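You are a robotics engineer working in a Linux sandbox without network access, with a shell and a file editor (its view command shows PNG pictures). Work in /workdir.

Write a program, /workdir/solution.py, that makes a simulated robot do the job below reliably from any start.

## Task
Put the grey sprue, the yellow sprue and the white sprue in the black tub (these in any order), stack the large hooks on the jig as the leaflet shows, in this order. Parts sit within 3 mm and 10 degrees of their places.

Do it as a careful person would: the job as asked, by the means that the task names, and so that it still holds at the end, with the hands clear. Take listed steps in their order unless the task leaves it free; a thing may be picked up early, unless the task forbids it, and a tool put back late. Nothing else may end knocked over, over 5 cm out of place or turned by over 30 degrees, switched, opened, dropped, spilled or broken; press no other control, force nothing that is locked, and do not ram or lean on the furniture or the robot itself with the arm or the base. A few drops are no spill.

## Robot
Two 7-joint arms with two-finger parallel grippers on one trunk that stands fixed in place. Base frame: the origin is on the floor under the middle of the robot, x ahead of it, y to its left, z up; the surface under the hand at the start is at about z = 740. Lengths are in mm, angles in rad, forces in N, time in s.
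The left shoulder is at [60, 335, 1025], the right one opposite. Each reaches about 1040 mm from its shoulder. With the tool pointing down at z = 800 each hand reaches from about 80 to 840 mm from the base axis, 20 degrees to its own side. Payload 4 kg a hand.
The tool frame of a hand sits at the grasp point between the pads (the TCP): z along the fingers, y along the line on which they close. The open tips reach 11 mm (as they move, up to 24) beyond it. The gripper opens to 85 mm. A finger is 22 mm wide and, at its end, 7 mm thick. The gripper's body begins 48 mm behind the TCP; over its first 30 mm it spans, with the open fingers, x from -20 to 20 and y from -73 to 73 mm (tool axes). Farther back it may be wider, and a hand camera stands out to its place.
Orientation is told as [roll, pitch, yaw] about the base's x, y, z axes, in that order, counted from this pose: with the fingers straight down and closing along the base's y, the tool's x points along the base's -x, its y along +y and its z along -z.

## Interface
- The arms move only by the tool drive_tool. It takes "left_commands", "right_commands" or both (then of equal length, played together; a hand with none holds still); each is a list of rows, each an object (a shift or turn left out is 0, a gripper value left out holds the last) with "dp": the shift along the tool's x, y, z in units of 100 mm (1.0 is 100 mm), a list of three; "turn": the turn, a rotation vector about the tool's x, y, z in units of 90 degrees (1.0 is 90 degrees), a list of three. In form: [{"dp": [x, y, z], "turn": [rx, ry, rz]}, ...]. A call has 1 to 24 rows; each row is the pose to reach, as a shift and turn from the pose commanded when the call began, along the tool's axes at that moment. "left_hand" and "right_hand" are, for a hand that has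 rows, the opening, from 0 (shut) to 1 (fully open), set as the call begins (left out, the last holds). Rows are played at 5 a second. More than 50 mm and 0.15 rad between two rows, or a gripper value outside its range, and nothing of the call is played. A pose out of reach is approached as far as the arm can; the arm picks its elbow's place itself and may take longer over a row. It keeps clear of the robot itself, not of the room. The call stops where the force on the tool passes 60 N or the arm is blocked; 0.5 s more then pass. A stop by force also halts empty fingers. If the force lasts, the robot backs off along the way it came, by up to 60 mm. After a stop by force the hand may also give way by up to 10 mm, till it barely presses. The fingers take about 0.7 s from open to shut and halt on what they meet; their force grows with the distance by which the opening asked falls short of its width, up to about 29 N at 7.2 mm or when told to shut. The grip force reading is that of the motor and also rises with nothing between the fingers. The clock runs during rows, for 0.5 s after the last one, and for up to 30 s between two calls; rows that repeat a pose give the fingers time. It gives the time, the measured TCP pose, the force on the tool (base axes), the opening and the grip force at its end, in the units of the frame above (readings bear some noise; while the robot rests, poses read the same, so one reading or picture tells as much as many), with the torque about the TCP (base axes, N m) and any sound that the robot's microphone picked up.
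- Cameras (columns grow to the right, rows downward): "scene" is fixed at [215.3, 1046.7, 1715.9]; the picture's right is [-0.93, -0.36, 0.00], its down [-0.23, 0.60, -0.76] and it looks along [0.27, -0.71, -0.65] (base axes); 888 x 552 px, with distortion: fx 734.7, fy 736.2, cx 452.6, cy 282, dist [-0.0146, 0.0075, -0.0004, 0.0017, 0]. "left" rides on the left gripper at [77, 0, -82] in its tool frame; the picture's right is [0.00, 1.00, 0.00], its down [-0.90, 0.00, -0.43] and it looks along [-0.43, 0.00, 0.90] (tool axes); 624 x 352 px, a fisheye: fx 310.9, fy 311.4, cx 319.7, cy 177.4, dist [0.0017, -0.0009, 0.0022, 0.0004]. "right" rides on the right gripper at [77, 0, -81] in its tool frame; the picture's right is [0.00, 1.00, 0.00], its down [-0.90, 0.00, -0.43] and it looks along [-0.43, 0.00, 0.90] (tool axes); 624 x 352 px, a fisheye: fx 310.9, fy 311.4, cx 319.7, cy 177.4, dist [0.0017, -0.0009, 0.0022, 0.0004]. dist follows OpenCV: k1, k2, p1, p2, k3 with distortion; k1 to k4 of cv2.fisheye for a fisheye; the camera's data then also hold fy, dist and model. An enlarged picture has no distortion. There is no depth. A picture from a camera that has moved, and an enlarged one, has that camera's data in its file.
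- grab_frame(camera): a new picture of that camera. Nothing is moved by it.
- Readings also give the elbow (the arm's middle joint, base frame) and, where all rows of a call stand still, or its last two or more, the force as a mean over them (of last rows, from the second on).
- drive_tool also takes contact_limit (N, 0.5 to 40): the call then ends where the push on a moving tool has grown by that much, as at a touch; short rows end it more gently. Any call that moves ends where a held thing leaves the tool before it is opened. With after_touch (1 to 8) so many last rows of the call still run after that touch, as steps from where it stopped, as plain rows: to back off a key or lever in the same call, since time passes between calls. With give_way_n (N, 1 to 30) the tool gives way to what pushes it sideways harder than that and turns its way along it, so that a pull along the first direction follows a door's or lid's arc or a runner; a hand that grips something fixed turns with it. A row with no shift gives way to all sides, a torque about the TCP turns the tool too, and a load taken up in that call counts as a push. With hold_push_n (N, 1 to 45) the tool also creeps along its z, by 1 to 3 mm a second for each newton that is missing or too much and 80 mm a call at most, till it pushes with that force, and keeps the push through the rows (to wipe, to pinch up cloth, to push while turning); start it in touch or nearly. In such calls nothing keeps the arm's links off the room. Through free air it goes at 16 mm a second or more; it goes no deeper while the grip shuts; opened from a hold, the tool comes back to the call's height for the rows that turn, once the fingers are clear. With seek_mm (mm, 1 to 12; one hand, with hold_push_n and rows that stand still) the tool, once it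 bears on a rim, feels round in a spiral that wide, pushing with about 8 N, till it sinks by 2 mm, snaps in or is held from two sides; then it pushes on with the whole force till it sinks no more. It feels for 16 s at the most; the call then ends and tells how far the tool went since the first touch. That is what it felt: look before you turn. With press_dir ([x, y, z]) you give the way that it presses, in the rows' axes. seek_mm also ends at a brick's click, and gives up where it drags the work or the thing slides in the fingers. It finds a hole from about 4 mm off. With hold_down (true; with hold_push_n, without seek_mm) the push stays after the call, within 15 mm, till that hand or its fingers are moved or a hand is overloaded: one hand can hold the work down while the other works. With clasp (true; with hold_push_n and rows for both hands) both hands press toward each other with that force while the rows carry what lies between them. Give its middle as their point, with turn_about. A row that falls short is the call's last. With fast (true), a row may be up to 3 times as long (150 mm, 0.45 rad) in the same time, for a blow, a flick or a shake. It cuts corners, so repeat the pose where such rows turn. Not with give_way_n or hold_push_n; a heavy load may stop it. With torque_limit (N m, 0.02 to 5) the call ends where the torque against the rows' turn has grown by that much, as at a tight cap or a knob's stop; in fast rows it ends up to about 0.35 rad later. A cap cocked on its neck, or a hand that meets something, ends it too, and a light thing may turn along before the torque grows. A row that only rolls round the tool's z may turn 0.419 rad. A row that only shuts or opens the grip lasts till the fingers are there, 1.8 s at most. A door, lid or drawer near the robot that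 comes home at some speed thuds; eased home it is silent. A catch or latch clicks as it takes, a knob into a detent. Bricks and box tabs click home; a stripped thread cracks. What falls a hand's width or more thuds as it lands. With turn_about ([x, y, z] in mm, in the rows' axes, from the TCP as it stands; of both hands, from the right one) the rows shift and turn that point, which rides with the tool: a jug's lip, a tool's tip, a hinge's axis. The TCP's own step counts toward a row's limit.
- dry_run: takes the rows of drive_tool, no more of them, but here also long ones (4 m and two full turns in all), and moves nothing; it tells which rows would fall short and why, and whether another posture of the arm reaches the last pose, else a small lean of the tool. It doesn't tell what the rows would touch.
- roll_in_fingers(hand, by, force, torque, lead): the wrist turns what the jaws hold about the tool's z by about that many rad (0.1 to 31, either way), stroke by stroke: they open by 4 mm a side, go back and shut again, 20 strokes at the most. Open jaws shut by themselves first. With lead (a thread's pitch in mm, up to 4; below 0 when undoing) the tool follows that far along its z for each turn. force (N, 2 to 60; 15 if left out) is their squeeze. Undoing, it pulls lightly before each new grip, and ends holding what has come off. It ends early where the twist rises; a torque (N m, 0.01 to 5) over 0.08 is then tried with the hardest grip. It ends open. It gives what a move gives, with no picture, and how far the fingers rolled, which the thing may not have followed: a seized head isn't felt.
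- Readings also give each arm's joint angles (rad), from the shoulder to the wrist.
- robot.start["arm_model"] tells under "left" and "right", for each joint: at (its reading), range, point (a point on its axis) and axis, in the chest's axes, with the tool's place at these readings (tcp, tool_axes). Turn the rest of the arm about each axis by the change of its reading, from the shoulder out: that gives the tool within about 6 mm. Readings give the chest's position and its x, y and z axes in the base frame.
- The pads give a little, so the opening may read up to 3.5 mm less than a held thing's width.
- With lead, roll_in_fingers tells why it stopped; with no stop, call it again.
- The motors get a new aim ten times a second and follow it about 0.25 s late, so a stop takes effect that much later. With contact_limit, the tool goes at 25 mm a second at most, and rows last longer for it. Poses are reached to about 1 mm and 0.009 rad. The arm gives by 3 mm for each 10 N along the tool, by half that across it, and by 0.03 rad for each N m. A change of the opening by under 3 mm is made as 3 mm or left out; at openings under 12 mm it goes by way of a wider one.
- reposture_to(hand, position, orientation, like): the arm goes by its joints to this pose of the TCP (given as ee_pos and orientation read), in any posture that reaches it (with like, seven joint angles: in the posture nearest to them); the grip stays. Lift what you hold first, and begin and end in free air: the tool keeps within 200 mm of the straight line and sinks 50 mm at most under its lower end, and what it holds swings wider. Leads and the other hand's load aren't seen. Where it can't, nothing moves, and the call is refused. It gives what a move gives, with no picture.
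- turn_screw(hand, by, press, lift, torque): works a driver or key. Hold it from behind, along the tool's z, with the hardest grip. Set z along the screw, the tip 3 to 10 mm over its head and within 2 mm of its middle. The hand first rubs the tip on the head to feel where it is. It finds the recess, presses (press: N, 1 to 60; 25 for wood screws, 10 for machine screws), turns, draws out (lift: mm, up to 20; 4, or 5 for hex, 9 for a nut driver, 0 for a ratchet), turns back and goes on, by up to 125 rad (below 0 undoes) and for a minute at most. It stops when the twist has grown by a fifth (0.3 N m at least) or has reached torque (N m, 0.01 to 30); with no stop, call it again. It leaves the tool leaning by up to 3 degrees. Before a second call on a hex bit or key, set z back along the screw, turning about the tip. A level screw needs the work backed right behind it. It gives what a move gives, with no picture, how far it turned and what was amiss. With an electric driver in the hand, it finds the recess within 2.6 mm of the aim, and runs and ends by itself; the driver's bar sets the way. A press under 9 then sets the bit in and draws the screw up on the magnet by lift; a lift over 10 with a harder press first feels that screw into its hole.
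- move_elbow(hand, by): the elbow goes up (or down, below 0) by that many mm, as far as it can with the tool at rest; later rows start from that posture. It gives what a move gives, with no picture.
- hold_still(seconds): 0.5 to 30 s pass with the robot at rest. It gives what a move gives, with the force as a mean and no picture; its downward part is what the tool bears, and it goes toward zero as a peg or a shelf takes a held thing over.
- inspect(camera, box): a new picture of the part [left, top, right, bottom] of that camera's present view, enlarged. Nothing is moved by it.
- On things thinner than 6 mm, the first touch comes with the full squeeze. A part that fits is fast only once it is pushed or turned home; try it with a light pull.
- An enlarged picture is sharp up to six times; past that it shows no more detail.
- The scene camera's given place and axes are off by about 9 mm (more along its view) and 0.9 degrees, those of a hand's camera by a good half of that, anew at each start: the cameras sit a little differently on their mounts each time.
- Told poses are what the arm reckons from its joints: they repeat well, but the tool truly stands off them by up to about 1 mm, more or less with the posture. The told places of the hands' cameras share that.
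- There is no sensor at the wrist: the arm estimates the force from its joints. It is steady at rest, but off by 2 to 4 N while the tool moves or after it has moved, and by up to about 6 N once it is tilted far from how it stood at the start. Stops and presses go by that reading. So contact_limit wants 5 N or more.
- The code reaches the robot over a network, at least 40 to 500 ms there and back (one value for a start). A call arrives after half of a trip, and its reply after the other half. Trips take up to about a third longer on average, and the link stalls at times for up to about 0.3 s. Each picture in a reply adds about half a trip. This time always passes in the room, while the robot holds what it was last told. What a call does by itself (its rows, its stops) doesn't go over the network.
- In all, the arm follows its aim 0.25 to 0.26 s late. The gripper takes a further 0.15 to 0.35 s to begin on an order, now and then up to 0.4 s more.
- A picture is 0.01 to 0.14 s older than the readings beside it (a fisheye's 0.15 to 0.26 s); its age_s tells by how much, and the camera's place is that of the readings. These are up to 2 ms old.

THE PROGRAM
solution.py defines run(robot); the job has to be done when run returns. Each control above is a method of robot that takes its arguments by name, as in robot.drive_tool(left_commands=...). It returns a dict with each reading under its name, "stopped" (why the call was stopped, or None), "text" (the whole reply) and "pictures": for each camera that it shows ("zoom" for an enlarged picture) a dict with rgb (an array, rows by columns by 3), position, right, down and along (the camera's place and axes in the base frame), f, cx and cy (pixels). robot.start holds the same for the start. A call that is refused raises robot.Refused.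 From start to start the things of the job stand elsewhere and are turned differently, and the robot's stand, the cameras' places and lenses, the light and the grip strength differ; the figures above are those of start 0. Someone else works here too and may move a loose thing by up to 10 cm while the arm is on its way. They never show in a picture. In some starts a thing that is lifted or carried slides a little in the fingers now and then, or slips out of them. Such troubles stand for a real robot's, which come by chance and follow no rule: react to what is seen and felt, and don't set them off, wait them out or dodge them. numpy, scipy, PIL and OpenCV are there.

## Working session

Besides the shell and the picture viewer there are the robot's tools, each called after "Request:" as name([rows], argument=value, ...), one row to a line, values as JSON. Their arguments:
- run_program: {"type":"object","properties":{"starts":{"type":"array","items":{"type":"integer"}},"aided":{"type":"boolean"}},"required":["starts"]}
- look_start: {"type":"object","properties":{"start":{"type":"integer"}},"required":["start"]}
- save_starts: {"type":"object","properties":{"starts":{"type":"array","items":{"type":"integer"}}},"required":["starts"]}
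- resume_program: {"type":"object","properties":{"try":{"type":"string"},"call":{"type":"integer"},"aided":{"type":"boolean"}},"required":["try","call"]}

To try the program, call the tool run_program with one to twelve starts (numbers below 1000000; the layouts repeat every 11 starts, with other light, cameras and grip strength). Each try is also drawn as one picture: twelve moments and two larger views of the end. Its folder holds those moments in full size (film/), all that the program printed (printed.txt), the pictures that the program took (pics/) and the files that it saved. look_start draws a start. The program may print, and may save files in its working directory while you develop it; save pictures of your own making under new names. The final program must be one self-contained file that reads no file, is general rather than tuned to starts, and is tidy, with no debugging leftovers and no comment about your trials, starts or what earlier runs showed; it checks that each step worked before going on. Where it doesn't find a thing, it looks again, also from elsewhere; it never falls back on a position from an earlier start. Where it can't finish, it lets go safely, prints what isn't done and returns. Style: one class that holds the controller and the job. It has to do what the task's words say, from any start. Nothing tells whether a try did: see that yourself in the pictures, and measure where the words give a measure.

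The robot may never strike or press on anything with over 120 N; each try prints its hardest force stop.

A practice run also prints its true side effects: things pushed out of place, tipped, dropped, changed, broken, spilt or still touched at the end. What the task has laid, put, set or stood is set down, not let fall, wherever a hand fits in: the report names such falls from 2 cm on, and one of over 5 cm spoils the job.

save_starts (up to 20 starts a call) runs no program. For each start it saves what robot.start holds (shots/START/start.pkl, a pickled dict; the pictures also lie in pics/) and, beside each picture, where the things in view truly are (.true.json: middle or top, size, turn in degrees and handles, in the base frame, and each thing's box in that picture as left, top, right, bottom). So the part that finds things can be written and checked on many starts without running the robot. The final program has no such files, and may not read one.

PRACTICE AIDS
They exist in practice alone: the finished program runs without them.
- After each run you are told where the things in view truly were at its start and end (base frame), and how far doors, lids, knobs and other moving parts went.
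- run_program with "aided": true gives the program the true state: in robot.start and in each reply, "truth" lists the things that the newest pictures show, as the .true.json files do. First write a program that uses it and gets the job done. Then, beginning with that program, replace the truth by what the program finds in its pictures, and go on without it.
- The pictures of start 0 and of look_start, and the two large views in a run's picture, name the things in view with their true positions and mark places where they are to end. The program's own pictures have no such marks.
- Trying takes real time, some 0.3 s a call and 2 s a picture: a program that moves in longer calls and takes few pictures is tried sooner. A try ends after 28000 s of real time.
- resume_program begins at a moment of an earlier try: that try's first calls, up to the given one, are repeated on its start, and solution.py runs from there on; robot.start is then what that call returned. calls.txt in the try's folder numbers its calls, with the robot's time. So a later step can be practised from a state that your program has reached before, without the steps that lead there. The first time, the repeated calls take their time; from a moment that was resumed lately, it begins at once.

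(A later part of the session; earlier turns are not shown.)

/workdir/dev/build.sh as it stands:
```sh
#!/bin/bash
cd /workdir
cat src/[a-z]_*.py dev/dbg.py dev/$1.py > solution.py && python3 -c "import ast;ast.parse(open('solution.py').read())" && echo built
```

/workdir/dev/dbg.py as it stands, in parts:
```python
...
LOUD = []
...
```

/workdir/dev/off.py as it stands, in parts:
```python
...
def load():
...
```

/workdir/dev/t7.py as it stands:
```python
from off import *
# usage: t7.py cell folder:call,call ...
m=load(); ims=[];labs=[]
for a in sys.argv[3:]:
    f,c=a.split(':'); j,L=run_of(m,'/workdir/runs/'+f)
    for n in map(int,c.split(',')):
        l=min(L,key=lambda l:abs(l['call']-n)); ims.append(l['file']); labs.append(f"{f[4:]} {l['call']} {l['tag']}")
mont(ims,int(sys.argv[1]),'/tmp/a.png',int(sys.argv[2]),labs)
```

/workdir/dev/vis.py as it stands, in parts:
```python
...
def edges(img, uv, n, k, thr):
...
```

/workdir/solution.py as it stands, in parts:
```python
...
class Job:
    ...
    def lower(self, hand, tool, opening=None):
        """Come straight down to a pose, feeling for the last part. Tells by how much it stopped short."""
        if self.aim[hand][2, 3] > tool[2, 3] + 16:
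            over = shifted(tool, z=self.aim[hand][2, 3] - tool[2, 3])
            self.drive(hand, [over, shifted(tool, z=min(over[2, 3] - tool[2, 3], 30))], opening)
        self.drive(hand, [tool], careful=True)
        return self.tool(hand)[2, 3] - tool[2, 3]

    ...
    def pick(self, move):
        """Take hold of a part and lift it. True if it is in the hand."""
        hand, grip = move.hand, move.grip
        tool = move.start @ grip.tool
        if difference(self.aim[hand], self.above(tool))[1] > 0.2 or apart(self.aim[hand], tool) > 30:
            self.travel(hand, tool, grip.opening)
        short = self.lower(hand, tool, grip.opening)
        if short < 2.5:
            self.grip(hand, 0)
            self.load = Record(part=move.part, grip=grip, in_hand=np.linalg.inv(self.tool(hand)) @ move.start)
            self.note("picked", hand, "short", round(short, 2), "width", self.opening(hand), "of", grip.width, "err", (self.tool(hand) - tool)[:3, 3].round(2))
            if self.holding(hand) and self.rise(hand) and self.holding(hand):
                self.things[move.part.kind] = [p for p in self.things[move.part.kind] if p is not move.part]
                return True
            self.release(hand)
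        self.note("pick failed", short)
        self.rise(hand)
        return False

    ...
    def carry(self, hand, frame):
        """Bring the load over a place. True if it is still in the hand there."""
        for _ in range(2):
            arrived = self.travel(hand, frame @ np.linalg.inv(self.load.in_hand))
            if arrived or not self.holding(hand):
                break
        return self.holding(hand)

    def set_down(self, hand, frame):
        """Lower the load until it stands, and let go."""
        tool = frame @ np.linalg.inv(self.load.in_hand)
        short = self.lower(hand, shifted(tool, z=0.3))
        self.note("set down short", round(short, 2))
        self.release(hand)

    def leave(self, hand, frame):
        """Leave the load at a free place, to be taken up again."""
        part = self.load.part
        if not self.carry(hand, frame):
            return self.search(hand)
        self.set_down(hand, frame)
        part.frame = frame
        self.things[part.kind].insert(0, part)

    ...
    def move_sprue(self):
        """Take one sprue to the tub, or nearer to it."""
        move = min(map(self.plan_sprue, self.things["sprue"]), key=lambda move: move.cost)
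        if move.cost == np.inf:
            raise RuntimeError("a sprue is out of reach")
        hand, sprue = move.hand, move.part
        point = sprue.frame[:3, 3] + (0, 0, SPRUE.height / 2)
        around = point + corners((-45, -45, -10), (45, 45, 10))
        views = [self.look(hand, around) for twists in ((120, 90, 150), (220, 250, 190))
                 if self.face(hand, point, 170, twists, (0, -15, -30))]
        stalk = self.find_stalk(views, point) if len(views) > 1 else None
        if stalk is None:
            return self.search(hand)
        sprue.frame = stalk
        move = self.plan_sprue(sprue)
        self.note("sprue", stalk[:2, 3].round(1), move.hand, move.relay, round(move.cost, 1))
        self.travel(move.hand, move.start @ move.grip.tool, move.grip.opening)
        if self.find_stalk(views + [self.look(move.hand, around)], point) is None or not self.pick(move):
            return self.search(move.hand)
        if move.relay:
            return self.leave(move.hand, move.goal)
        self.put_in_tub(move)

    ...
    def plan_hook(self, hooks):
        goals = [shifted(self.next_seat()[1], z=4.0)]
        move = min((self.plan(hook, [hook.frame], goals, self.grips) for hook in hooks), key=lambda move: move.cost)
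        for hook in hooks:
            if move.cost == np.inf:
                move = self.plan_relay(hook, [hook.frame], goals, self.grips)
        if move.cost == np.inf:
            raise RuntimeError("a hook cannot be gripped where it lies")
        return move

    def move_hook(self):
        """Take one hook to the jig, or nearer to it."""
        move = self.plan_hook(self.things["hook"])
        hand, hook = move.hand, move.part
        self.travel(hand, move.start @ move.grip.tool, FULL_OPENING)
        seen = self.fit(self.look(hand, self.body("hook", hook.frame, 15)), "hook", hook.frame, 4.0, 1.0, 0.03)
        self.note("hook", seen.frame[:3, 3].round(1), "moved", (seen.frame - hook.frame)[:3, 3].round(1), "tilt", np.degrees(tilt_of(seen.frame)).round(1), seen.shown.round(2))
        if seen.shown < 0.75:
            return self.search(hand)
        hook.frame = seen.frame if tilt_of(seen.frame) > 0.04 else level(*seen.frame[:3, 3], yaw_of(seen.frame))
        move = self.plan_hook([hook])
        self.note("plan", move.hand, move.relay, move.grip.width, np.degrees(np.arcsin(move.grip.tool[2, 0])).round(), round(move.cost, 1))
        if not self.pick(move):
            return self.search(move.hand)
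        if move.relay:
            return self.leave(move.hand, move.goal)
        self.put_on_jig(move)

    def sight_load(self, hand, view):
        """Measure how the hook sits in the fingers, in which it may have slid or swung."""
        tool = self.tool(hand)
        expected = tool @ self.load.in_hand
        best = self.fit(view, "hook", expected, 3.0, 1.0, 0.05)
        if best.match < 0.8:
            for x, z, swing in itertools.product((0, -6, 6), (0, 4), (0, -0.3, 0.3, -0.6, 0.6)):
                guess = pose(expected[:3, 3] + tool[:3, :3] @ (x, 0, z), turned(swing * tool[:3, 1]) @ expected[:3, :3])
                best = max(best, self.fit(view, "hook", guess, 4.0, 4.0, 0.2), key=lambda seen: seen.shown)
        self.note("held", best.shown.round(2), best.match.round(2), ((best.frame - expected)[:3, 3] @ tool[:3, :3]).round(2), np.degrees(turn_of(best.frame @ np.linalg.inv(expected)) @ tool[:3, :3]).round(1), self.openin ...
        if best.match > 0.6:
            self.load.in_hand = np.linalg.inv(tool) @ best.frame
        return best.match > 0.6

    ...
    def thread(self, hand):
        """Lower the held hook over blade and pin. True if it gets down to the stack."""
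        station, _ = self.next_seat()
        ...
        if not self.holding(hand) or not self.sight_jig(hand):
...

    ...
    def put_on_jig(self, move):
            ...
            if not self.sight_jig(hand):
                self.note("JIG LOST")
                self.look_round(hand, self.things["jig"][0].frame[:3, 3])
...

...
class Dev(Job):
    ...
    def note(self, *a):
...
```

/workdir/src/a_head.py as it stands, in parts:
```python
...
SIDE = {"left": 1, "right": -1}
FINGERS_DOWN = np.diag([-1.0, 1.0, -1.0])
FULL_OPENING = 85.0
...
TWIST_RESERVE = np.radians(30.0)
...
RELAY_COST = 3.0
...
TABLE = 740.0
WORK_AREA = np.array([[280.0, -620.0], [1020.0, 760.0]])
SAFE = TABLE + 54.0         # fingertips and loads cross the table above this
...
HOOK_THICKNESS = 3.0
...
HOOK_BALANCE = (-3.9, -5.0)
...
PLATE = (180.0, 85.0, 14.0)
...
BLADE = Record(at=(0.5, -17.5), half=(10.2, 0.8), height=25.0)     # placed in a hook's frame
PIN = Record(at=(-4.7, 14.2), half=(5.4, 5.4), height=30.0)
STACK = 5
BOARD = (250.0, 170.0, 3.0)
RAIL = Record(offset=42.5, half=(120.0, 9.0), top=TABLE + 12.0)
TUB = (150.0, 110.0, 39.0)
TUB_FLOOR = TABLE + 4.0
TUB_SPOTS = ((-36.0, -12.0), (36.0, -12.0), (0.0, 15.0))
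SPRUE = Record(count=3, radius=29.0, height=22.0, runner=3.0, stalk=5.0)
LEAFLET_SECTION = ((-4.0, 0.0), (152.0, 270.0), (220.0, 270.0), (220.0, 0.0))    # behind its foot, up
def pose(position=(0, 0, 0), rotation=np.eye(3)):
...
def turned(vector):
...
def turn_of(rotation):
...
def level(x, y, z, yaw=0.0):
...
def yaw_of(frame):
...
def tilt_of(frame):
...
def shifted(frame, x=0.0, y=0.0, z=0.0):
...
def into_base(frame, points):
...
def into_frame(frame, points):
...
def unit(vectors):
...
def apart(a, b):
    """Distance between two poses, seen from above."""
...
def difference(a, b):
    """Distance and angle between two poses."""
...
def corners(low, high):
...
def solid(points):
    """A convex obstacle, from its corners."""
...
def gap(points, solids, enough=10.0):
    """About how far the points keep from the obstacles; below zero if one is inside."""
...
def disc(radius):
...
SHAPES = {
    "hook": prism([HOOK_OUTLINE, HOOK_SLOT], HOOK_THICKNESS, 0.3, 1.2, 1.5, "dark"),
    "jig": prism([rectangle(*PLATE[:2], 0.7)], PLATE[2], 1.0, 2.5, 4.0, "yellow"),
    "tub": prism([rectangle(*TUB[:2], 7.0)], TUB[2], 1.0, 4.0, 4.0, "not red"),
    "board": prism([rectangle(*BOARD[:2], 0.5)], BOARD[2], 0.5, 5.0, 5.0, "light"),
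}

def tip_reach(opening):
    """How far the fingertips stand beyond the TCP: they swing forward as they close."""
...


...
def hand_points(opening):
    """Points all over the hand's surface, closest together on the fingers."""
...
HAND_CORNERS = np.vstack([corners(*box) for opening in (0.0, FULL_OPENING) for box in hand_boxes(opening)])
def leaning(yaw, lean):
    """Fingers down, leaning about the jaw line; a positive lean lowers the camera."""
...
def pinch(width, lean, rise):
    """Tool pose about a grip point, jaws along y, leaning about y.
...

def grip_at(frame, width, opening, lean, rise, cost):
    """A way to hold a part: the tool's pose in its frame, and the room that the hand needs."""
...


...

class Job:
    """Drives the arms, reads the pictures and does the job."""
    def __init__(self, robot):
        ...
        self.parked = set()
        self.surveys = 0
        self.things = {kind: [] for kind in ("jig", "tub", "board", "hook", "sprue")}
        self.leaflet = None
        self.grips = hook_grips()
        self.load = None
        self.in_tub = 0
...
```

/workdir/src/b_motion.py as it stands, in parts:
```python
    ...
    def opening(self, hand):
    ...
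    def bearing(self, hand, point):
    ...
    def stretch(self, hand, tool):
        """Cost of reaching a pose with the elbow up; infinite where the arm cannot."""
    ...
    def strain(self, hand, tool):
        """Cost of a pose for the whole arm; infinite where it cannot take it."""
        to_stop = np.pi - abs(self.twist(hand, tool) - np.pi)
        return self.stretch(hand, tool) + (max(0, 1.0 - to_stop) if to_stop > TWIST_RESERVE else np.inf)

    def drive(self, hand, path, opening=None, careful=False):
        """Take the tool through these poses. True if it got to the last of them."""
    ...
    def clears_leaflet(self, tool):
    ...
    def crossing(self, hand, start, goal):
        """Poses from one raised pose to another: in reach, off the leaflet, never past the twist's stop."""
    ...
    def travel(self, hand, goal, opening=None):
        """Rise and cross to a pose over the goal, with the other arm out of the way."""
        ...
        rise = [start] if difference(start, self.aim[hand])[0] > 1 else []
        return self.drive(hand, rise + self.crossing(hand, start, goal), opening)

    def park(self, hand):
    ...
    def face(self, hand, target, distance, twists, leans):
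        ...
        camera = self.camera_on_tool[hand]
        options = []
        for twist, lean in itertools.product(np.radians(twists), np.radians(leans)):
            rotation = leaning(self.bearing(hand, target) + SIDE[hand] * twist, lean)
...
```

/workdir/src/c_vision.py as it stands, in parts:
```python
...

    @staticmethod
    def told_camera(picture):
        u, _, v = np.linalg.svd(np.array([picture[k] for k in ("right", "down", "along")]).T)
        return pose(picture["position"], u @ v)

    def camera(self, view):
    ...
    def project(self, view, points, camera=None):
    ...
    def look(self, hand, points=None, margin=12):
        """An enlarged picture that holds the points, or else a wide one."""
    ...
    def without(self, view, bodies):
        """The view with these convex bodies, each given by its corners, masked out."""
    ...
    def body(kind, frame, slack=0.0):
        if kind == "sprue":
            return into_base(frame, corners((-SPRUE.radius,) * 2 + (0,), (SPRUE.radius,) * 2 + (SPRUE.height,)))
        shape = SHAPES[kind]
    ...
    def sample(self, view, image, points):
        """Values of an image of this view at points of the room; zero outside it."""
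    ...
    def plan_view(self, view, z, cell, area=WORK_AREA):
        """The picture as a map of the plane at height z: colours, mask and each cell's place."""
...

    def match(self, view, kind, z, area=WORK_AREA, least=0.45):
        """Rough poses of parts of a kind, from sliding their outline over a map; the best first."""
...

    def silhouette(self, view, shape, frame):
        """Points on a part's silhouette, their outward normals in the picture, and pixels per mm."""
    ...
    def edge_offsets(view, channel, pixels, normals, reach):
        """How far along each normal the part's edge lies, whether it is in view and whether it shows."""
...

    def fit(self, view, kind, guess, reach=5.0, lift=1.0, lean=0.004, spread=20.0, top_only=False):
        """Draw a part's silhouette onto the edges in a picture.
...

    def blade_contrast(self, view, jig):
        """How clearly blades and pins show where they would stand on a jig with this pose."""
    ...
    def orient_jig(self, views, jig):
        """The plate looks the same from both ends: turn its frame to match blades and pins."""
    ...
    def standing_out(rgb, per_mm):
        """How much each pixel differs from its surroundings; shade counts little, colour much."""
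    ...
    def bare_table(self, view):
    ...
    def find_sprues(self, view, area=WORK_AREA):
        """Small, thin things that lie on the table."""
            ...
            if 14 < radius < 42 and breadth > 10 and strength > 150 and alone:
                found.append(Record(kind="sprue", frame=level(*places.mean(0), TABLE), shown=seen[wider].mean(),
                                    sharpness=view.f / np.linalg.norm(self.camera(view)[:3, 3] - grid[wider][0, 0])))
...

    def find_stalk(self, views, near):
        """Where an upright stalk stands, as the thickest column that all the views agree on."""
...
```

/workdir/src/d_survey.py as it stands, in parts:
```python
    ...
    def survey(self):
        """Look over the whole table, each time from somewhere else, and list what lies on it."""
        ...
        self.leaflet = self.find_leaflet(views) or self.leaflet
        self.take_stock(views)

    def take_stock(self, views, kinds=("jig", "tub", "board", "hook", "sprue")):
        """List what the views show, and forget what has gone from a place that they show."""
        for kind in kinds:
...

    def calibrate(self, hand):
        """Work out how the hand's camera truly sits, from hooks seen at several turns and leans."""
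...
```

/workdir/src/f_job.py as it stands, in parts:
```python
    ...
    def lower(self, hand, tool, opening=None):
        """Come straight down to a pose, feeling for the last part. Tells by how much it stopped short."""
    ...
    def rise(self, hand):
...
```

View /tmp/a.png

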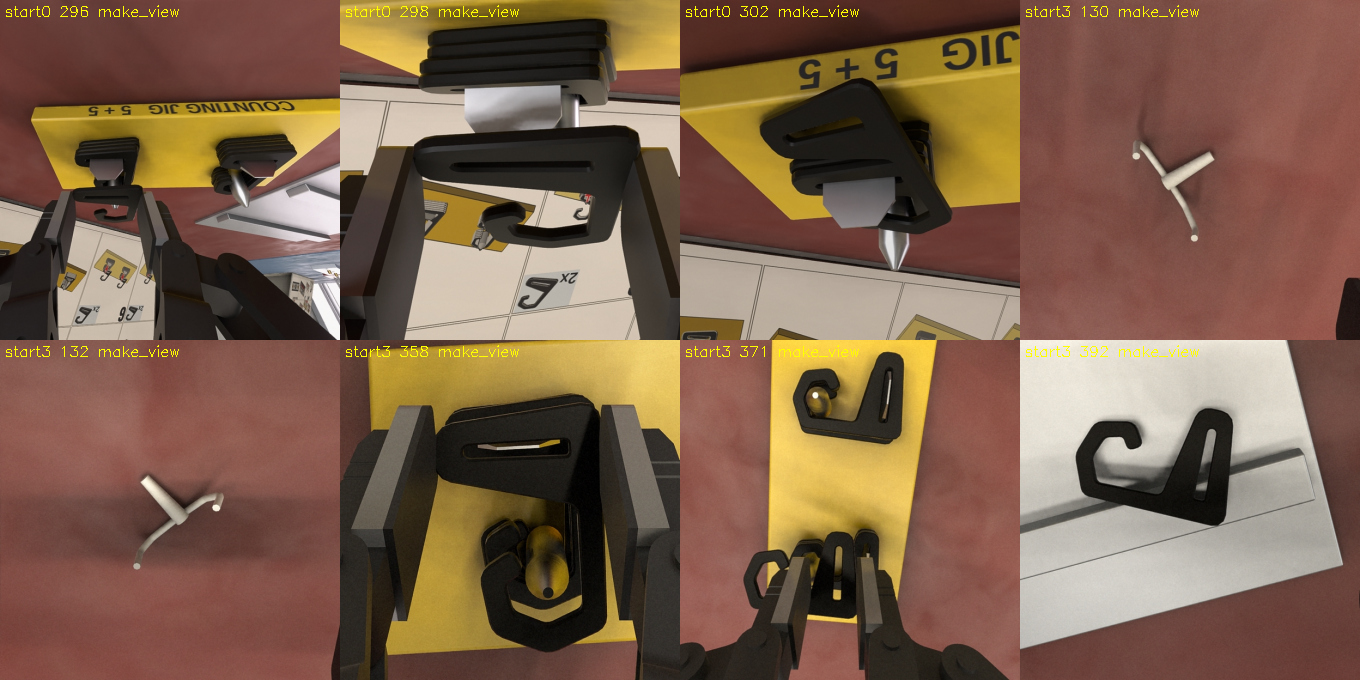

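```bash
cd /workdir; sed -n '128,137p' runs/011_start0/notes.txt | cut -c1-140; cat > dev/x3.py <<'EOF'

def main(job):
    hand = "right"
    job.travel(hand, pose((400, -60, 900), leaning(-2.0, 0)))
    job.park("left")
    for lean in (0, -12, -24, -36, -50, 12, 24):
        for op in (53, 39)[:2 if lean in (0, -24) else 1]:
            tool = level(420, -130, TABLE, np.pi) @ pinch(op, np.radians(lean), 0)
            job.travel(hand, tool, op)
            job.lower(hand, shifted(tool, z=-4), op)
            job.readings.update(job.robot.hold_still(seconds=0.6))
            w = job.opening(hand)
            print(lean, w, into_base(job.tool(hand), hand_points(w))[:, 2].min().round(2), job.readings[hand + "_ft_force"], end=" | ")
            job.rise(hand)
    LOUD.clear()
EOF
dev/build.sh x3
```

```text
[285 t494] hook [615.8 275.1 753.4] moved [ 1.5 -0.2 -0. ] tilt 0.4 0.96
[285 t494] plan left False 38.7 -30.0 3.4
[290 t509] picked left short -0.39 width 38.4 of 38.7 err [ 0.17 -0.44 -0.29]
[294 t519] held 0.54 0.69 [-0.53 -0.71  1.28] [-0.  -0.1  0.5] 38.4
[294 t519] plate 0.88 0.88 [0.8  3.33 0.07] [699.26  27.46 747.23] -46.99
[296 t520] held 0.66 0.74 [-7.73  1.36 21.16] [-5.6 24.7 -7.6] 38.4
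[296 t520] plate 0.75 0.83 [ 0.01  0.11 -0.36] [699.35  27.53 746.87] -46.96
[297 t523] entry off [ 0.1  -0.11  0.51]
[299 t524] threaded; off [ 0.12  0.16 -0.05] [0.8, -3.1, -0.8]
[302 t528] seated 0.2 0.33 [-0.63 -4.07 -0.71] [-0.  -0.2 -1.8]
built
```

Request:
run_program(starts=[0], aided=true)

```text
start 0: the program ran to its end; ended at 84 s after 47 calls; force stops 0; side effects: none; picture: runs/012_start0/film.png
truly, at the start (base frame, mm): grey sprue middle [807.0, 214.0, 751.0], turned 92.0 degrees; black tub top [848.0, -240.0, 744.0], turned -121.0 degrees; yellow sprue middle [420.0, -29.0, 751.0], turned 178.0 degrees; white sprue middle [510.0, 103.0, 751.0], turned 168.0 degrees; counting jig middle [697.0, 26.0, 762.0], turned -47.0 degrees; large hook middle [599.0, 359.0, 753.0], turned -87.0 degrees; large hook middle [616.0, 275.0, 753.0], turned -149.0 degrees; large hook middle [631.0, 203.0, 753.0], turned 120.0 degrees; large hook middle [730.0, 227.0, 753.0], turned -73.0 degrees; large hook middle [689.0, 310.0, 753.0], turned 107.0 degrees; large hook middle [547.0, -122.0, 753.0], turned -14.0 degrees; large hook middle [545.0, -204.0, 753.0], turned -6.0 degrees; large hook middle [546.0, -289.0, 753.0], turned -23.0 degrees; large hook middle [621.0, -136.0, 753.0], turned 158.0 degrees; large hook middle [630.0, -205.0, 753.0], turned 7.0 degrees; cooling board middle [584.0, -212.0, 746.0], turned -91.0 degrees
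truly, at the end (base frame, mm): grey sprue middle [807.0, 214.0, 751.0], turned 92.0 degrees; black tub top [848.0, -240.0, 744.0], turned -121.0 degrees; yellow sprue middle [420.0, -29.0, 751.0], turned 178.0 degrees; white sprue middle [510.0, 103.0, 751.0], turned 168.0 degrees; counting jig middle [697.0, 26.0, 762.0], turned -47.0 degrees; large hook middle [599.0, 359.0, 753.0], turned -87.0 degrees; large hook middle [616.0, 275.0, 753.0], turned -149.0 degrees; large hook middle [631.0, 203.0, 753.0], turned 120.0 degrees; large hook middle [730.0, 227.0, 753.0], turned -73.0 degrees; large hook middle [689.0, 310.0, 753.0], turned 107.0 degrees; large hook middle [547.0, -122.0, 753.0], turned -14.0 degrees; large hook middle [545.0, -204.0, 753.0], turned -6.0 degrees; large hook middle [546.0, -289.0, 753.0], turned -23.0 degrees; large hook middle [621.0, -136.0, 753.0], turned 158.0 degrees; large hook middle [630.0, -205.0, 753.0], turned 7.0 degrees; cooling board middle [584.0, -212.0, 746.0], turned -91.0 degrees
0 53.1 739.52 [-0.4, -0.3, -0.5] | 0 39.3 739.83 [0.3, -0.4, 0.4] | -12 53.1 739.88 [-0.4, 1.1, 1.1] | -24 53.1 739.79 [-0.1, 0.3, -0.1] | -24 39.3 739.74 [1.0, 0.6, -1.3] | -36 53.1 739.73 [-0.1, 0.2, -0.3] | -50 53.1 739.89 [-0.7, 0.8, -0.1] | 12 53.1 739.69 [0.2, 1.0, 1.2] | 24 53.1 739.88 [0.6, 0.1, 0.1] | cpu 0 calls 47 time 84.1
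```

```bash
cd /workdir/dev; sed -i 's/for k in range(2, 6)) if n\[0\] != .<.)/for k in range(2, 7)) if n[0] != "<" and n not in ("make_view", "look"))/' dbg.py; grep -h "held" ../runs/011_start*/notes.txt | grep -v STOP | awk '{print $4,$5}' | sort | awk '{a[NR]=$0} END{for(i=1;i<=NR;i+=6) printf "%s | ", a[i]; print ""}'; python3 t7.py 5 270 011_start0:66,83,123 011_start3:109 011_start8:66
```

```text
0.18 0.6 | 0.64 0.82 | 0.69 0.84 | 0.72 0.9 | 0.75 0.92 | 0.77 0.94 | 0.78 0.94 | 
```

View /tmp/a.png

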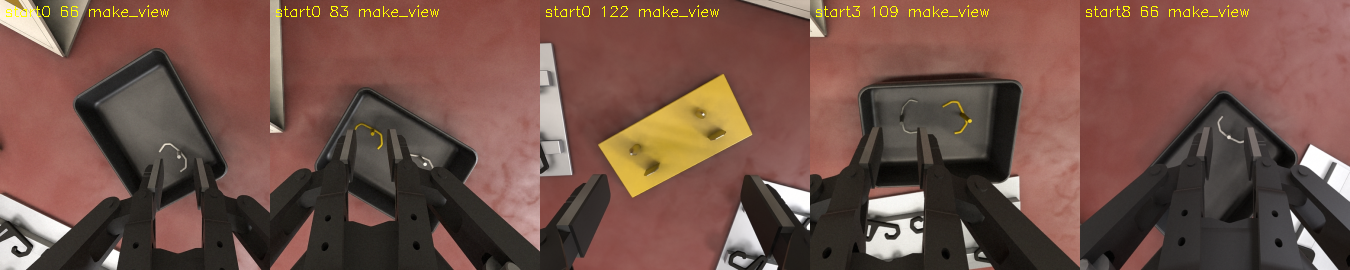

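```bash
cd /workdir; cp -r src /tmp/src_v1; python3 - <<'EOF'
s=open('src/c_vision.py').read()

# ---- matching
i=s.index("    def match(self"); k=s.index("    def silhouette(")
s=s[:i]+'''    def match(self, view, kind, z, turns, area, least):
        """Rough poses of a part, from sliding its outline over a map; the best first, with scores."""
        shape = SHAPES[kind]
        rgb, seen, grid = self.plan_view(view, z, shape.cell, area)
        if seen.sum() < 100:
            return []
        evidence = self.evidence(kind, rgb, seen, shape.cell)
        ray = grid[seen].mean(0) - self.camera(view)[:3, 3]
        half, guesses = int(1.2 * shape.radius / shape.cell) + 5, []
        for rotation in turns:
            outline = shape.loops[0] @ rotation[:, :2].T
            outline = (outline[:, :2] - outline[:, 2:] * ray[:2] / ray[2]) / shape.cell + half
            inside = cv2.fillPoly(np.zeros((2 * half + 1,) * 2, np.uint8), [np.int32(outline * 16)], 1, shift=4)
            if inside.sum() < 0.35 * cv2.contourArea(np.float32(shape.loops[0])) / shape.cell ** 2:
                continue
            band = cv2.dilate(inside, disc(4)) - cv2.dilate(inside, disc(1))
            template = (inside / inside.sum() - band / band.sum()) / 2
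            score = cv2.filter2D(evidence, -1, template, borderType=cv2.BORDER_CONSTANT)
            peaks = (score >= least) & (score == cv2.dilate(score, np.ones((half, half), np.uint8)))
            guesses += [(value, pose(place, rotation)) for value, place in zip(score[peaks], grid[peaks])]
        return sorted(guesses, key=lambda guess: -guess[0])

'''+s[k:]

# ---- fitting
i=s.index("    def fit(self"); k=s.index("    def blade_contrast(")
s=s[:i]+'''    def edges(self, view, shape, frame, reach, top_only):
        """For each point of a part's outline: how its image moves with the pose, and the edge near it."""
        points, normals, scales, facing = self.silhouette(view, shape, frame)
        window = float(np.clip(reach * np.median(scales), 2.5, 60))
        pixels = self.project(view, points)
        offsets, free, found = self.edge_offsets(view, shape.channel, pixels, normals, window)
        slope = np.stack([((self.project(view, points + 0.1 * axis) - pixels) * normals).sum(1) / 0.1
                          for axis in np.eye(3)], axis=1)
        jacobian = np.column_stack([slope, np.cross(points - frame[:3, 3], slope), np.ones(len(slope))])
        used = ~(facing & top_only)
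        return jacobian, offsets, free & used, found & used, scales, np.full(len(points), max(0.5, window / 5))

    def fit(self, views, kind, guess, reach=5.0, lift=1.0, lean=0.004, spread=20.0, top_only=False):
        """Draw a part's silhouette onto the edges in one or more pictures.

        `reach` is how far the edges may lie from the guess; `lift`, `lean` and `spread` tell how
        unsure its height, tilt and place are. The result's `match` is the share of the visible
        outline that was found and `shown` the share of the whole.
        """
        frame, swell = guess.copy(), 0.0
        prior = np.diag(1 / np.array([spread, spread, lift, lean, lean, 1, 0.6 if kind == "hook" else 0.1])) ** 2
        for share in (1, 1, 0.7, 0.5, 0.35, 0.2, 0.15, 0.15):
            rows = [self.edges(view, SHAPES[kind], frame, share * reach, top_only) for view in views]
            jacobian, offsets, free, found, scales, noise = map(np.concatenate, zip(*rows))
            drift = np.r_[frame[:3, 3] - guess[:3, 3], turn_of(frame @ np.linalg.inv(guess)), swell]
            step = np.zeros(7)
            for softness in (3, 1.5, 1):
                misses = offsets - swell - jacobian @ step
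                weights = found / (1 + (misses / (softness * noise)) ** 2) / (2 * noise) ** 2
                step = np.linalg.solve(jacobian.T @ (jacobian * weights[:, None]) + prior,
                                       jacobian.T @ (weights * (offsets - swell)) - prior @ drift)
            frame = pose(frame[:3, 3] + step[:3], turned(step[3:6]) @ frame[:3, :3])
            swell += step[6]
        tolerance = (0.25 if kind == "hook" else 0.7) + 0.3 * (len(views) > 1)
        good = found & (np.abs(misses) < np.maximum(1.0, tolerance * scales))
        return Record(kind=kind, frame=frame, match=good.sum() / max(free.sum(), 1), shown=good.mean(),
                      sharpness=np.median(scales))

    def find(self, view, kind, area=WORK_AREA):
        """All parts of a kind that lie about level in a view."""
        hook = kind == "hook"
        z = RAIL.top if hook else TABLE + SHAPES[kind].height / 2
        view, found, tried = self.without(view, [self.leaflet.corners] if self.leaflet else []), [], []
        for _, guess in self.match(view, kind, z, HOOK_LEVEL if hook else HALF_TURNS, area, 0.45):
            near = SHAPES[kind].radius
            if any(apart(guess, p.frame) < near for p in found) or sum(apart(guess, t) < near for t in tried) > 1:
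                continue
            tried.append(guess)
            if hook:
                part = self.fit([view], kind, guess, 4.0, lift=8.0, lean=0.08)
            else:
                part = self.fit([view], kind, guess, 10.0, lift=1.0 if view.hand in self.mount_error else 5.0)
            if part.shown > (0.75 if hook else 0.55) and abs(part.frame[2, 3] - z) < 30:
                found.append(part)
        return found

    def find_fallen_hook(self, views, area):
        """A hook that is not yet known and may lie anyhow: tilted, overturned or partly hidden."""
        known = [self.body(kind, part.frame, 2) for kind in ("hook", "tub") for part in self.things[kind]]
        known += self.stack_bodies() + ([self.leaflet.corners] if self.leaflet else [])
        views = [self.without(view, known) for view in views]
        guesses = [(score, guess, view) for view in views
                   for score, guess in self.match(view, "hook", RAIL.top + 8, HOOK_ANYHOW, area, 0.25)[:20]]
        options = []
        for _, guess, view in sorted(guesses, key=lambda entry: -entry[0])[:40]:
            frame = self.fit([view], "hook", guess, 4.0, lift=12.0, lean=0.3).frame
            witnesses = [v for v in views if self.sample(v, v.free, self.body("hook", frame)).mean() > 0.2]
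            if witnesses:
                frame = self.fit(witnesses, "hook", frame, 6.0, lift=12.0, lean=0.2).frame
                part = self.fit(witnesses, "hook", frame, 2.0, lift=3.0, lean=0.1)
                if self.body("hook", part.frame)[:, 2].min() > TABLE - 3 and part.frame[2, 3] < SAFE:
                    options.append(part)
        best = max(options, key=lambda part: part.shown * part.match, default=None)
        self.note("fallen", len(guesses), best and (best.frame[:3, 3].round(1), np.degrees(np.arccos(best.frame[2, 2])).round(), best.shown.round(2), best.match.round(2)))
        return best if best and best.match > 0.6 and best.shown > 0.25 else None

    # ------------------------------------------------------------------ reading the jig

    def seat(self, station, layer):
        """Where a hook belongs on the jig."""
        height = PLATE[2] / 2 + (layer + 0.5) * HOOK_THICKNESS
        return self.things["jig"][0].frame @ level(*STATIONS[station], height)

    def stack_bodies(self):
        return [np.vstack([self.body("hook", self.seat(station, layer), 1.5) for layer in (0, count - 1)])
                for station, count in enumerate(self.stacked) if count]

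    def count_stack(self, views, station):
        """How many hooks sit on a station, by the height at which slanting views agree on the top one."""
        scores = [0.13]
        for layer in range(STACK):
            seat = self.seat(station, layer)
            top = self.fit(views, "hook", seat, 2.5, lift=0.1, spread=2.0, top_only=True)
            distance, angle = difference(seat, top.frame)
            scores.append(top.shown * (distance < 3.5 and angle < np.radians(9)))
        self.note("stack", station, np.round(scores, 2))
        return int(np.argmax(scores))

'''+s[k:]

# ---- sprues
i=s.index("    def find_stalk(")
s=s[:i]+'''    def measure_sprue(self, views, near):
        """A sprue's place, from the body that all the views agree on.

        If it stands upright, that is under its stalk; else under its middle, with y along its length.
        """
        axes = [np.arange(c - 30, c + 30.1) for c in near[:2, 3]] + [near[2, 3] + np.arange(1.0, 28.0, 2.0)]
        grid = np.stack(np.meshgrid(*axes, indexing="ij"), -1)
        thickness = np.full(grid.shape[:-1], np.inf)
        for view in views:
            per_mm = view.f / np.linalg.norm(self.camera(view)[:3, 3] - near[:3, 3])
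            marks = np.uint8(self.standing_out(view.rgb, per_mm) > 1)
            marks = cv2.morphologyEx(marks, cv2.MORPH_CLOSE, disc(0.6 * per_mm)) & self.bare_table(view).free
            depth = cv2.distanceTransform(marks, cv2.DIST_L2, 3) / per_mm
            thickness = np.minimum(thickness, self.sample(view, depth, grid))
        columns = thickness[..., 2:10].mean(2) * (np.linalg.norm(grid[..., 0, :2] - near[:2, 3], axis=-1) < 20)
        best = np.unravel_index(np.argmax(columns), columns.shape)
        body = grid[thickness > 0.5][:, :2]
        self.note("stalk score", columns[best].round(2), len(body))
        if columns[best] > 1.7:
            return Record(kind="sprue", frame=level(*grid[best][0, :2], near[2, 3]), upright=True)
        if len(body) < 40:
            return None
        across = np.linalg.eigh(np.cov(body.T))[1][:, 0]
        return Record(kind="sprue", frame=level(*body.mean(0), near[2, 3], np.arctan2(across[1], across[0])),
                      upright=False)

    def count_sprues(self, view, tub):
        """How many sprues lie in the tub, by the length of all that is thin and stands out on its floor."""
        rgb, seen, grid = self.plan_view(view, TUB_FLOOR + 2, 0.5, tub[:2, 3] + np.array([[-95], [95]]))
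        floor = seen & (np.abs(into_frame(tub, grid)[..., :2]) < np.array(TUB[:2]) / 2 - 10).all(-1)
        if floor.sum() < 1000:
            return self.in_tub
        rgb = np.where(floor[..., None], rgb, np.median(rgb[floor], axis=0)).astype(np.float32)
        marks = cv2.morphologyEx(np.uint8(self.standing_out(rgb, 2.0) > 1), cv2.MORPH_CLOSE, disc(2))
        outlines = cv2.findContours(marks, cv2.RETR_LIST, cv2.CHAIN_APPROX_SIMPLE)[0]
        lengths = [cv2.arcLength(outline, True) / 4 for outline in outlines]
        self.note("tub lengths", np.round([x for x in lengths if x > 8]))
        return int(round(sum(length for length in lengths if length > 8) / SPRUE.length))
'''
s=s.replace("frame=level(*places.mean(0), TABLE), shown=seen[wider].mean(),","frame=level(*places.mean(0), TABLE), upright=True,\n                                    shown=seen[wider].mean(),")
open('src/c_vision.py','w').write(s)

s=open('src/a_head.py').read()
s=s.replace("SPRUE = Record(count=3, radius=29.0, height=22.0, runner=3.0, stalk=5.0)","SPRUE = Record(count=3, radius=29.0, height=22.0, length=85.0, runner=3.0, stalk=5.0)")
s=s.replace('''def tip_reach(opening):''','''HALF_TURNS = [turned((0, 0, yaw)) for yaw in np.radians(np.arange(0, 180, 5))]
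HOOK_LEVEL = [turned((0, 0, yaw)) @ face for yaw in np.radians(np.arange(0, 360, 10))
              for face in (np.eye(3), FINGERS_DOWN)]
HOOK_ANYHOW = HOOK_LEVEL + [turned(tilt * np.array([np.cos(way), np.sin(way), 0])) @ turned((0, 0, yaw))
                            for tilt in np.radians([25, 50, 75, 105, 130, 155])
                            for way in np.radians(np.arange(0, 360, 45)) for yaw in np.radians(np.arange(0, 360, 15))]


def tip_reach(opening):''')
i=s.index("def grip_at("); k=s.index("class Job:")
s=s[:i]+'''def grip_at(frame, width, opening, lean, rise, cost, shallow):
    """A way to hold a part: the tool's pose in the part's frame, and the room that the hand needs.

    A shallow grip is made with the fingertips on whatever the part lies on.
    """
    return Record(tool=frame @ pinch(width, np.radians(lean), rise), width=width, opening=opening, lean=lean,
                  points=np.vstack([hand_points(width), hand_points(opening)]), shallow=shallow,
                  cost=cost + abs(lean) / 15)


@functools.lru_cache(maxsize=None)
def hook_grips(overturned):
    """Across the hook's length or across its foot; the deeper the pads reach, the better."""
    face = pose(rotation=FINGERS_DOWN if overturned else np.eye(3))
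    grips = [grip_at(level(*way.at, 0, way.yaw + flip) @ face, way.width, way.width + 12, lean, rise,
                     way.cost + shallow * (1.5 + abs(lean) / 10), shallow)
             for way in HOOK_PINCHES for flip in (0, np.pi) for lean in (-54, -42, *range(-30, 37, 6))
             for rise, shallow in ((4.5, False), (1.5, True))]
    return sorted(grips, key=lambda grip: grip.cost)


@functools.lru_cache(maxsize=None)
def sprue_grips(upright):
    """By the stalk, just over the runner, or from end to end if the sprue has tipped."""
    width, opening, lowest = (SPRUE.stalk, 28.0, SPRUE.runner + 2) if upright else (44.0, 64.0, 1.5)
    grips = [grip_at(level(0, 0, lowest + extra + 7), width, opening, lean, 7, extra / 3, False)
             for extra in (0, 3, 6, 9, 12) for lean in range(0, -37, -6)]
    return sorted(grips, key=lambda grip: grip.cost)


'''+s[k:]
s=s.replace("        self.grips = hook_grips()\n","        self.failures = []\n")
open('src/a_head.py','w').write(s)

s=open('src/b_motion.py').read()
s=s.replace('''        return self.stretch(hand, tool) + (max(0, 1.0 - to_stop) if to_stop > TWIST_RESERVE else np.inf)''','''        if to_stop < TWIST_RESERVE:
            return np.inf
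        failed = sum(who == hand and apart(tool, where) < 20 and difference(tool, where)[1] < 0.4
                     for who, where in self.failures)
        return self.stretch(hand, tool) + max(0, 1.0 - to_stop) + 2.0 * failed''')
s=s.replace('''    @staticmethod
    def above(tool):
        """The pose raised until the hand clears everything that lies on the table."""
        lowest = into_base(tool, HAND_CORNERS)[:, 2].min()
        return shifted(tool, z=max(0.0, SAFE - lowest))''','''    def above(self, tool):
        """The pose raised until the hand and its load clear everything that lies on the table."""
        lowest = into_base(tool, HAND_CORNERS)[:, 2].min()
        if self.load:
            lowest = min(lowest, self.body(self.load.part.kind, tool @ self.load.in_hand)[:, 2].min() + 4)
        return shifted(tool, z=max(0.0, self.ceiling - lowest))''')
s=s.replace('''        return self.drive(hand, rise + self.crossing(hand, start, goal), opening)''','''        arrived = self.drive(hand, rise + self.crossing(hand, start, goal), opening)
        if not arrived and not self.readings["stopped"]:
            self.failures.append((hand, goal))
        return arrived''')
i=s.index("        options = []\n        for twist, lean in itertools.product"); 
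s=s[:i]+'''        inward = unit((self.arms[hand].shoulder - target)[:2])
        options = []
        for pull, twist, lean in itertools.product((0, 40, 80), np.radians(twists), np.radians(leans)):
            rotation = leaning(self.bearing(hand, target) + SIDE[hand] * twist, lean)
            tool = pose(target - rotation @ into_base(camera, (0, 0, distance)), rotation)
            tool = self.above(shifted(tool, *(inward * pull)))
            options.append((self.strain(hand, tool) + 0.02 * len(options) + pull / 60, tool))
        options.sort(key=lambda option: option[0])
        possible = (tool for cost, tool in options if cost < np.inf and self.clears_leaflet(tool))
        opening = None if self.load else FULL_OPENING
        return any(self.travel(hand, tool, opening) for tool in itertools.islice(possible, 2))
'''
open('src/b_motion.py','w').write(s)
s=open('src/a_head.py').read()
s=s.replace("        self.surveys = 0\n","        self.ceiling = SAFE\n        self.surveys = 0\n")
open('src/a_head.py','w').write(s)

s=open('src/d_survey.py').read()
i=s.index("    def take_stock("); k=s.index("    def calibrate(")
s=s[:i]+'''    def take_stock(self, views, kinds=("jig", "tub", "board", "hook", "sprue"), area=WORK_AREA):
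        """List what the views show, and forget what has gone from a place that they show."""
        for kind in kinds:
            known = self.things[kind]
            parts = [part for view in views for part in
                     (self.find_sprues(view, area) if kind == "sprue" else self.find(view, kind, area))]
            parts.sort(key=lambda part: -part.shown ** 4 * part.sharpness)
            if kind in ("jig", "tub"):
                if kind == "jig" and parts and known and parts[0].frame[:3, 0] @ known[0].frame[:3, 0] < 0:
                    parts[0].frame = parts[0].frame @ level(0, 0, 0, np.pi)
                self.things[kind] = (parts + known)[:1]
                continue
            parts += [part for part in known if kind == "board" or not self.in_sight(views, part, area)]
            self.things[kind] = []
            for part in parts:
                spacing = 150 if kind == "board" else 30
                if not self.seated(part) and all(apart(part.frame, p.frame) > spacing for p in self.things[kind]):
                    self.things[kind].append(part)
        self.note("stock", {k: len(v) for k, v in self.things.items()})

    def in_sight(self, views, part, area):
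        body = self.body(part.kind, part.frame, 6)
        inside = ((body[:, :2] > area[0]) & (body[:, :2] < area[1])).all()
        return inside and any(self.sample(view, view.free, body).all() for view in views)

    def seated(self, part):
        """Is this a hook that sits on a station, whichever way round the jig stands?"""
        offsets = [difference(part.frame, self.seat(station, 0)) + (apart(part.frame, self.seat(station, 0)),)
                   for station in range(len(STATIONS)) if self.things["jig"] and part.kind == "hook"]
        return any(aside < 6 and angle < 0.2 for _, angle, aside in offsets)

    def missing_hooks(self):
        held = bool(self.load and self.load.part.kind == "hook")
        return STACK * len(STATIONS) - sum(self.stacked) - len(self.things["hook"]) - held

    def gather_fallen(self, views, area=WORK_AREA):
        """Add the hooks that only a thorough search makes out, and fly higher while one stands up."""
        for _ in range(self.missing_hooks() if self.jig_known else 0):
            hook = self.find_fallen_hook(views, area)
            if hook is None:
                break
            self.things["hook"].append(hook)
        self.ceiling = max([SAFE] + [self.body("hook", h.frame)[:, 2].max() + 8 for h in self.things["hook"]])

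    def from_two_sides(self, hand, target, distance, twists, leans, points=None):
        """Pictures of a point at two twists (degrees), or near them; the nearer twist first."""
        now = np.degrees(self.twist(hand, self.aim[hand]))
        return [self.look(hand, points) for twist in sorted(twists, key=lambda twist: abs(twist - now))
                if self.face(hand, target, distance, (twist, twist - 25, twist + 25), leans)]

    def look_round(self, hand, point):
        """Take stock of the table near a point."""
        self.rounds += 1
        turn = 20 * (self.rounds % 3 - 1)
        views = self.from_two_sides(hand, np.r_[point[:2], TABLE], 270, (110 + turn, 250 + turn), (-8, -20, -30))
        self.take_stock(views)
        return views

    def inspect_jig(self, hand):
        """Measure the jig, count its stacks and list any hook that lies loose on it or by it."""
        for _ in range(3):
            jig = self.things["jig"][0]
            views = self.from_two_sides(hand, jig.frame[:3, 3], 210, (75, 285), (10, 0),
                                        self.body("jig", jig.frame, 35))
            seen = self.fit(views, "jig", jig.frame) if len(views) == 2 else Record(match=0)
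            if seen.match > 0.6 and seen.shown > 0.4:
                break
            self.note("JIG NOT SEEN")
            self.look_round(hand, jig.frame[:3, 3])
        else:
            raise RuntimeError("the jig cannot be made out")
        jig.frame = seen.frame if self.jig_known else self.orient_jig(views, seen.frame)
        self.jig_known = True
        self.stacked = [self.count_stack(views, station) for station in range(len(STATIONS))]
        area = jig.frame[:2, 3] + np.array([[-150], [150]])
        self.things["hook"] = [hook for hook in self.things["hook"] if not self.on_jig(hook)]
        self.take_stock(views, ("hook",), area)
        self.gather_fallen(views, area)

    def on_jig(self, part):
        offset = into_frame(self.things["jig"][0].frame, part.frame[:3, 3])
        return (np.abs(offset[:2]) < np.array(PLATE[:2]) / 2 + 20).all()

    def inspect_tub(self, hand):
        """Count the sprues in the tub."""
        tub = self.things["tub"][0]
        if self.face(hand, tub.frame[:3, 3], 220, (180, 150, 210), (-24, -32)):
            view = self.look(hand, self.body("tub", tub.frame, 20))
            self.take_stock([view], ("tub",))
            self.in_tub = self.count_sprues(view, self.things["tub"][0].frame)
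            self.note("in tub", self.in_tub)

'''+s[k:]
s=s.replace('''        self.take_stock(views)

    def take_stock''','''        self.take_stock(views)
        return views

    def take_stock''')
s=s.replace('"""Is this a hook that sits on a station, whichever way round the jig stands?"""\n        offsets = [difference(part.frame, self.seat(station, 0)) + (apart(part.frame, self.seat(station, 0)),)\n                   for station in range(len(STATIONS)) if self.things["jig"] and part.kind == "hook"]\n        return any(aside < 6 and angle < 0.2 for _, angle, aside in offsets)',
'seats = [self.seat(station, 0) for station in range(len(STATIONS)) if self.jig_known and part.kind == "hook"]\n        return any(apart(part.frame, seat) < 6 and difference(part.frame, seat)[1] < 0.2 for seat in seats)')
open('src/d_survey.py','w').write(s)
s=open('src/a_head.py').read()
s=s.replace("        self.surveys = 0\n","        self.surveys = self.rounds = 0\n        self.jig_known = False\n")
open('src/a_head.py','w').write(s)
EOF
cat > src/e_plan.py <<'EOF'

    # ------------------------------------------------------------------ choosing hand and grip

    def obstacles(self, but=None):
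        """All that a hand must keep off, a little wider than it is."""
        def block(frame, x, y, half_x, half_y, top):
            floor = level(*frame[:2, 3], 0, yaw_of(frame)) @ level(x, y, 0)
            return into_base(floor, corners((-half_x - 2, -half_y - 2, TABLE - 20), (half_x + 2, half_y + 2, top)))

        bodies = [block(np.eye(4), 0, 0, 2000, 2000, TABLE)]
        for board in self.things["board"]:
            bodies.append(block(board.frame, 0, 0, BOARD[0] / 2, BOARD[1] / 2, TABLE + BOARD[2]))
            bodies += [block(board.frame, 0, side * RAIL.offset, *RAIL.half, RAIL.top) for side in (-1, 1)]
        for jig in self.things["jig"]:
            top = TABLE + PLATE[2]
            bodies.append(block(jig.frame, 0, 0, PLATE[0] / 2, PLATE[1] / 2, top))
            bodies += [block(jig.frame, *np.add(station, post.at), *post.half, top + post.height)
                       for station in STATIONS for post in (BLADE, PIN)]
        for tub in self.things["tub"]:
            x, y, top = TUB[0] / 2, TUB[1] / 2, TABLE + TUB[2]
            bodies.append(block(tub.frame, 0, 0, x, y, TUB_FLOOR))
            bodies += [block(tub.frame, side * (x - 2), 0, 4, y, top) for side in (-1, 1)]
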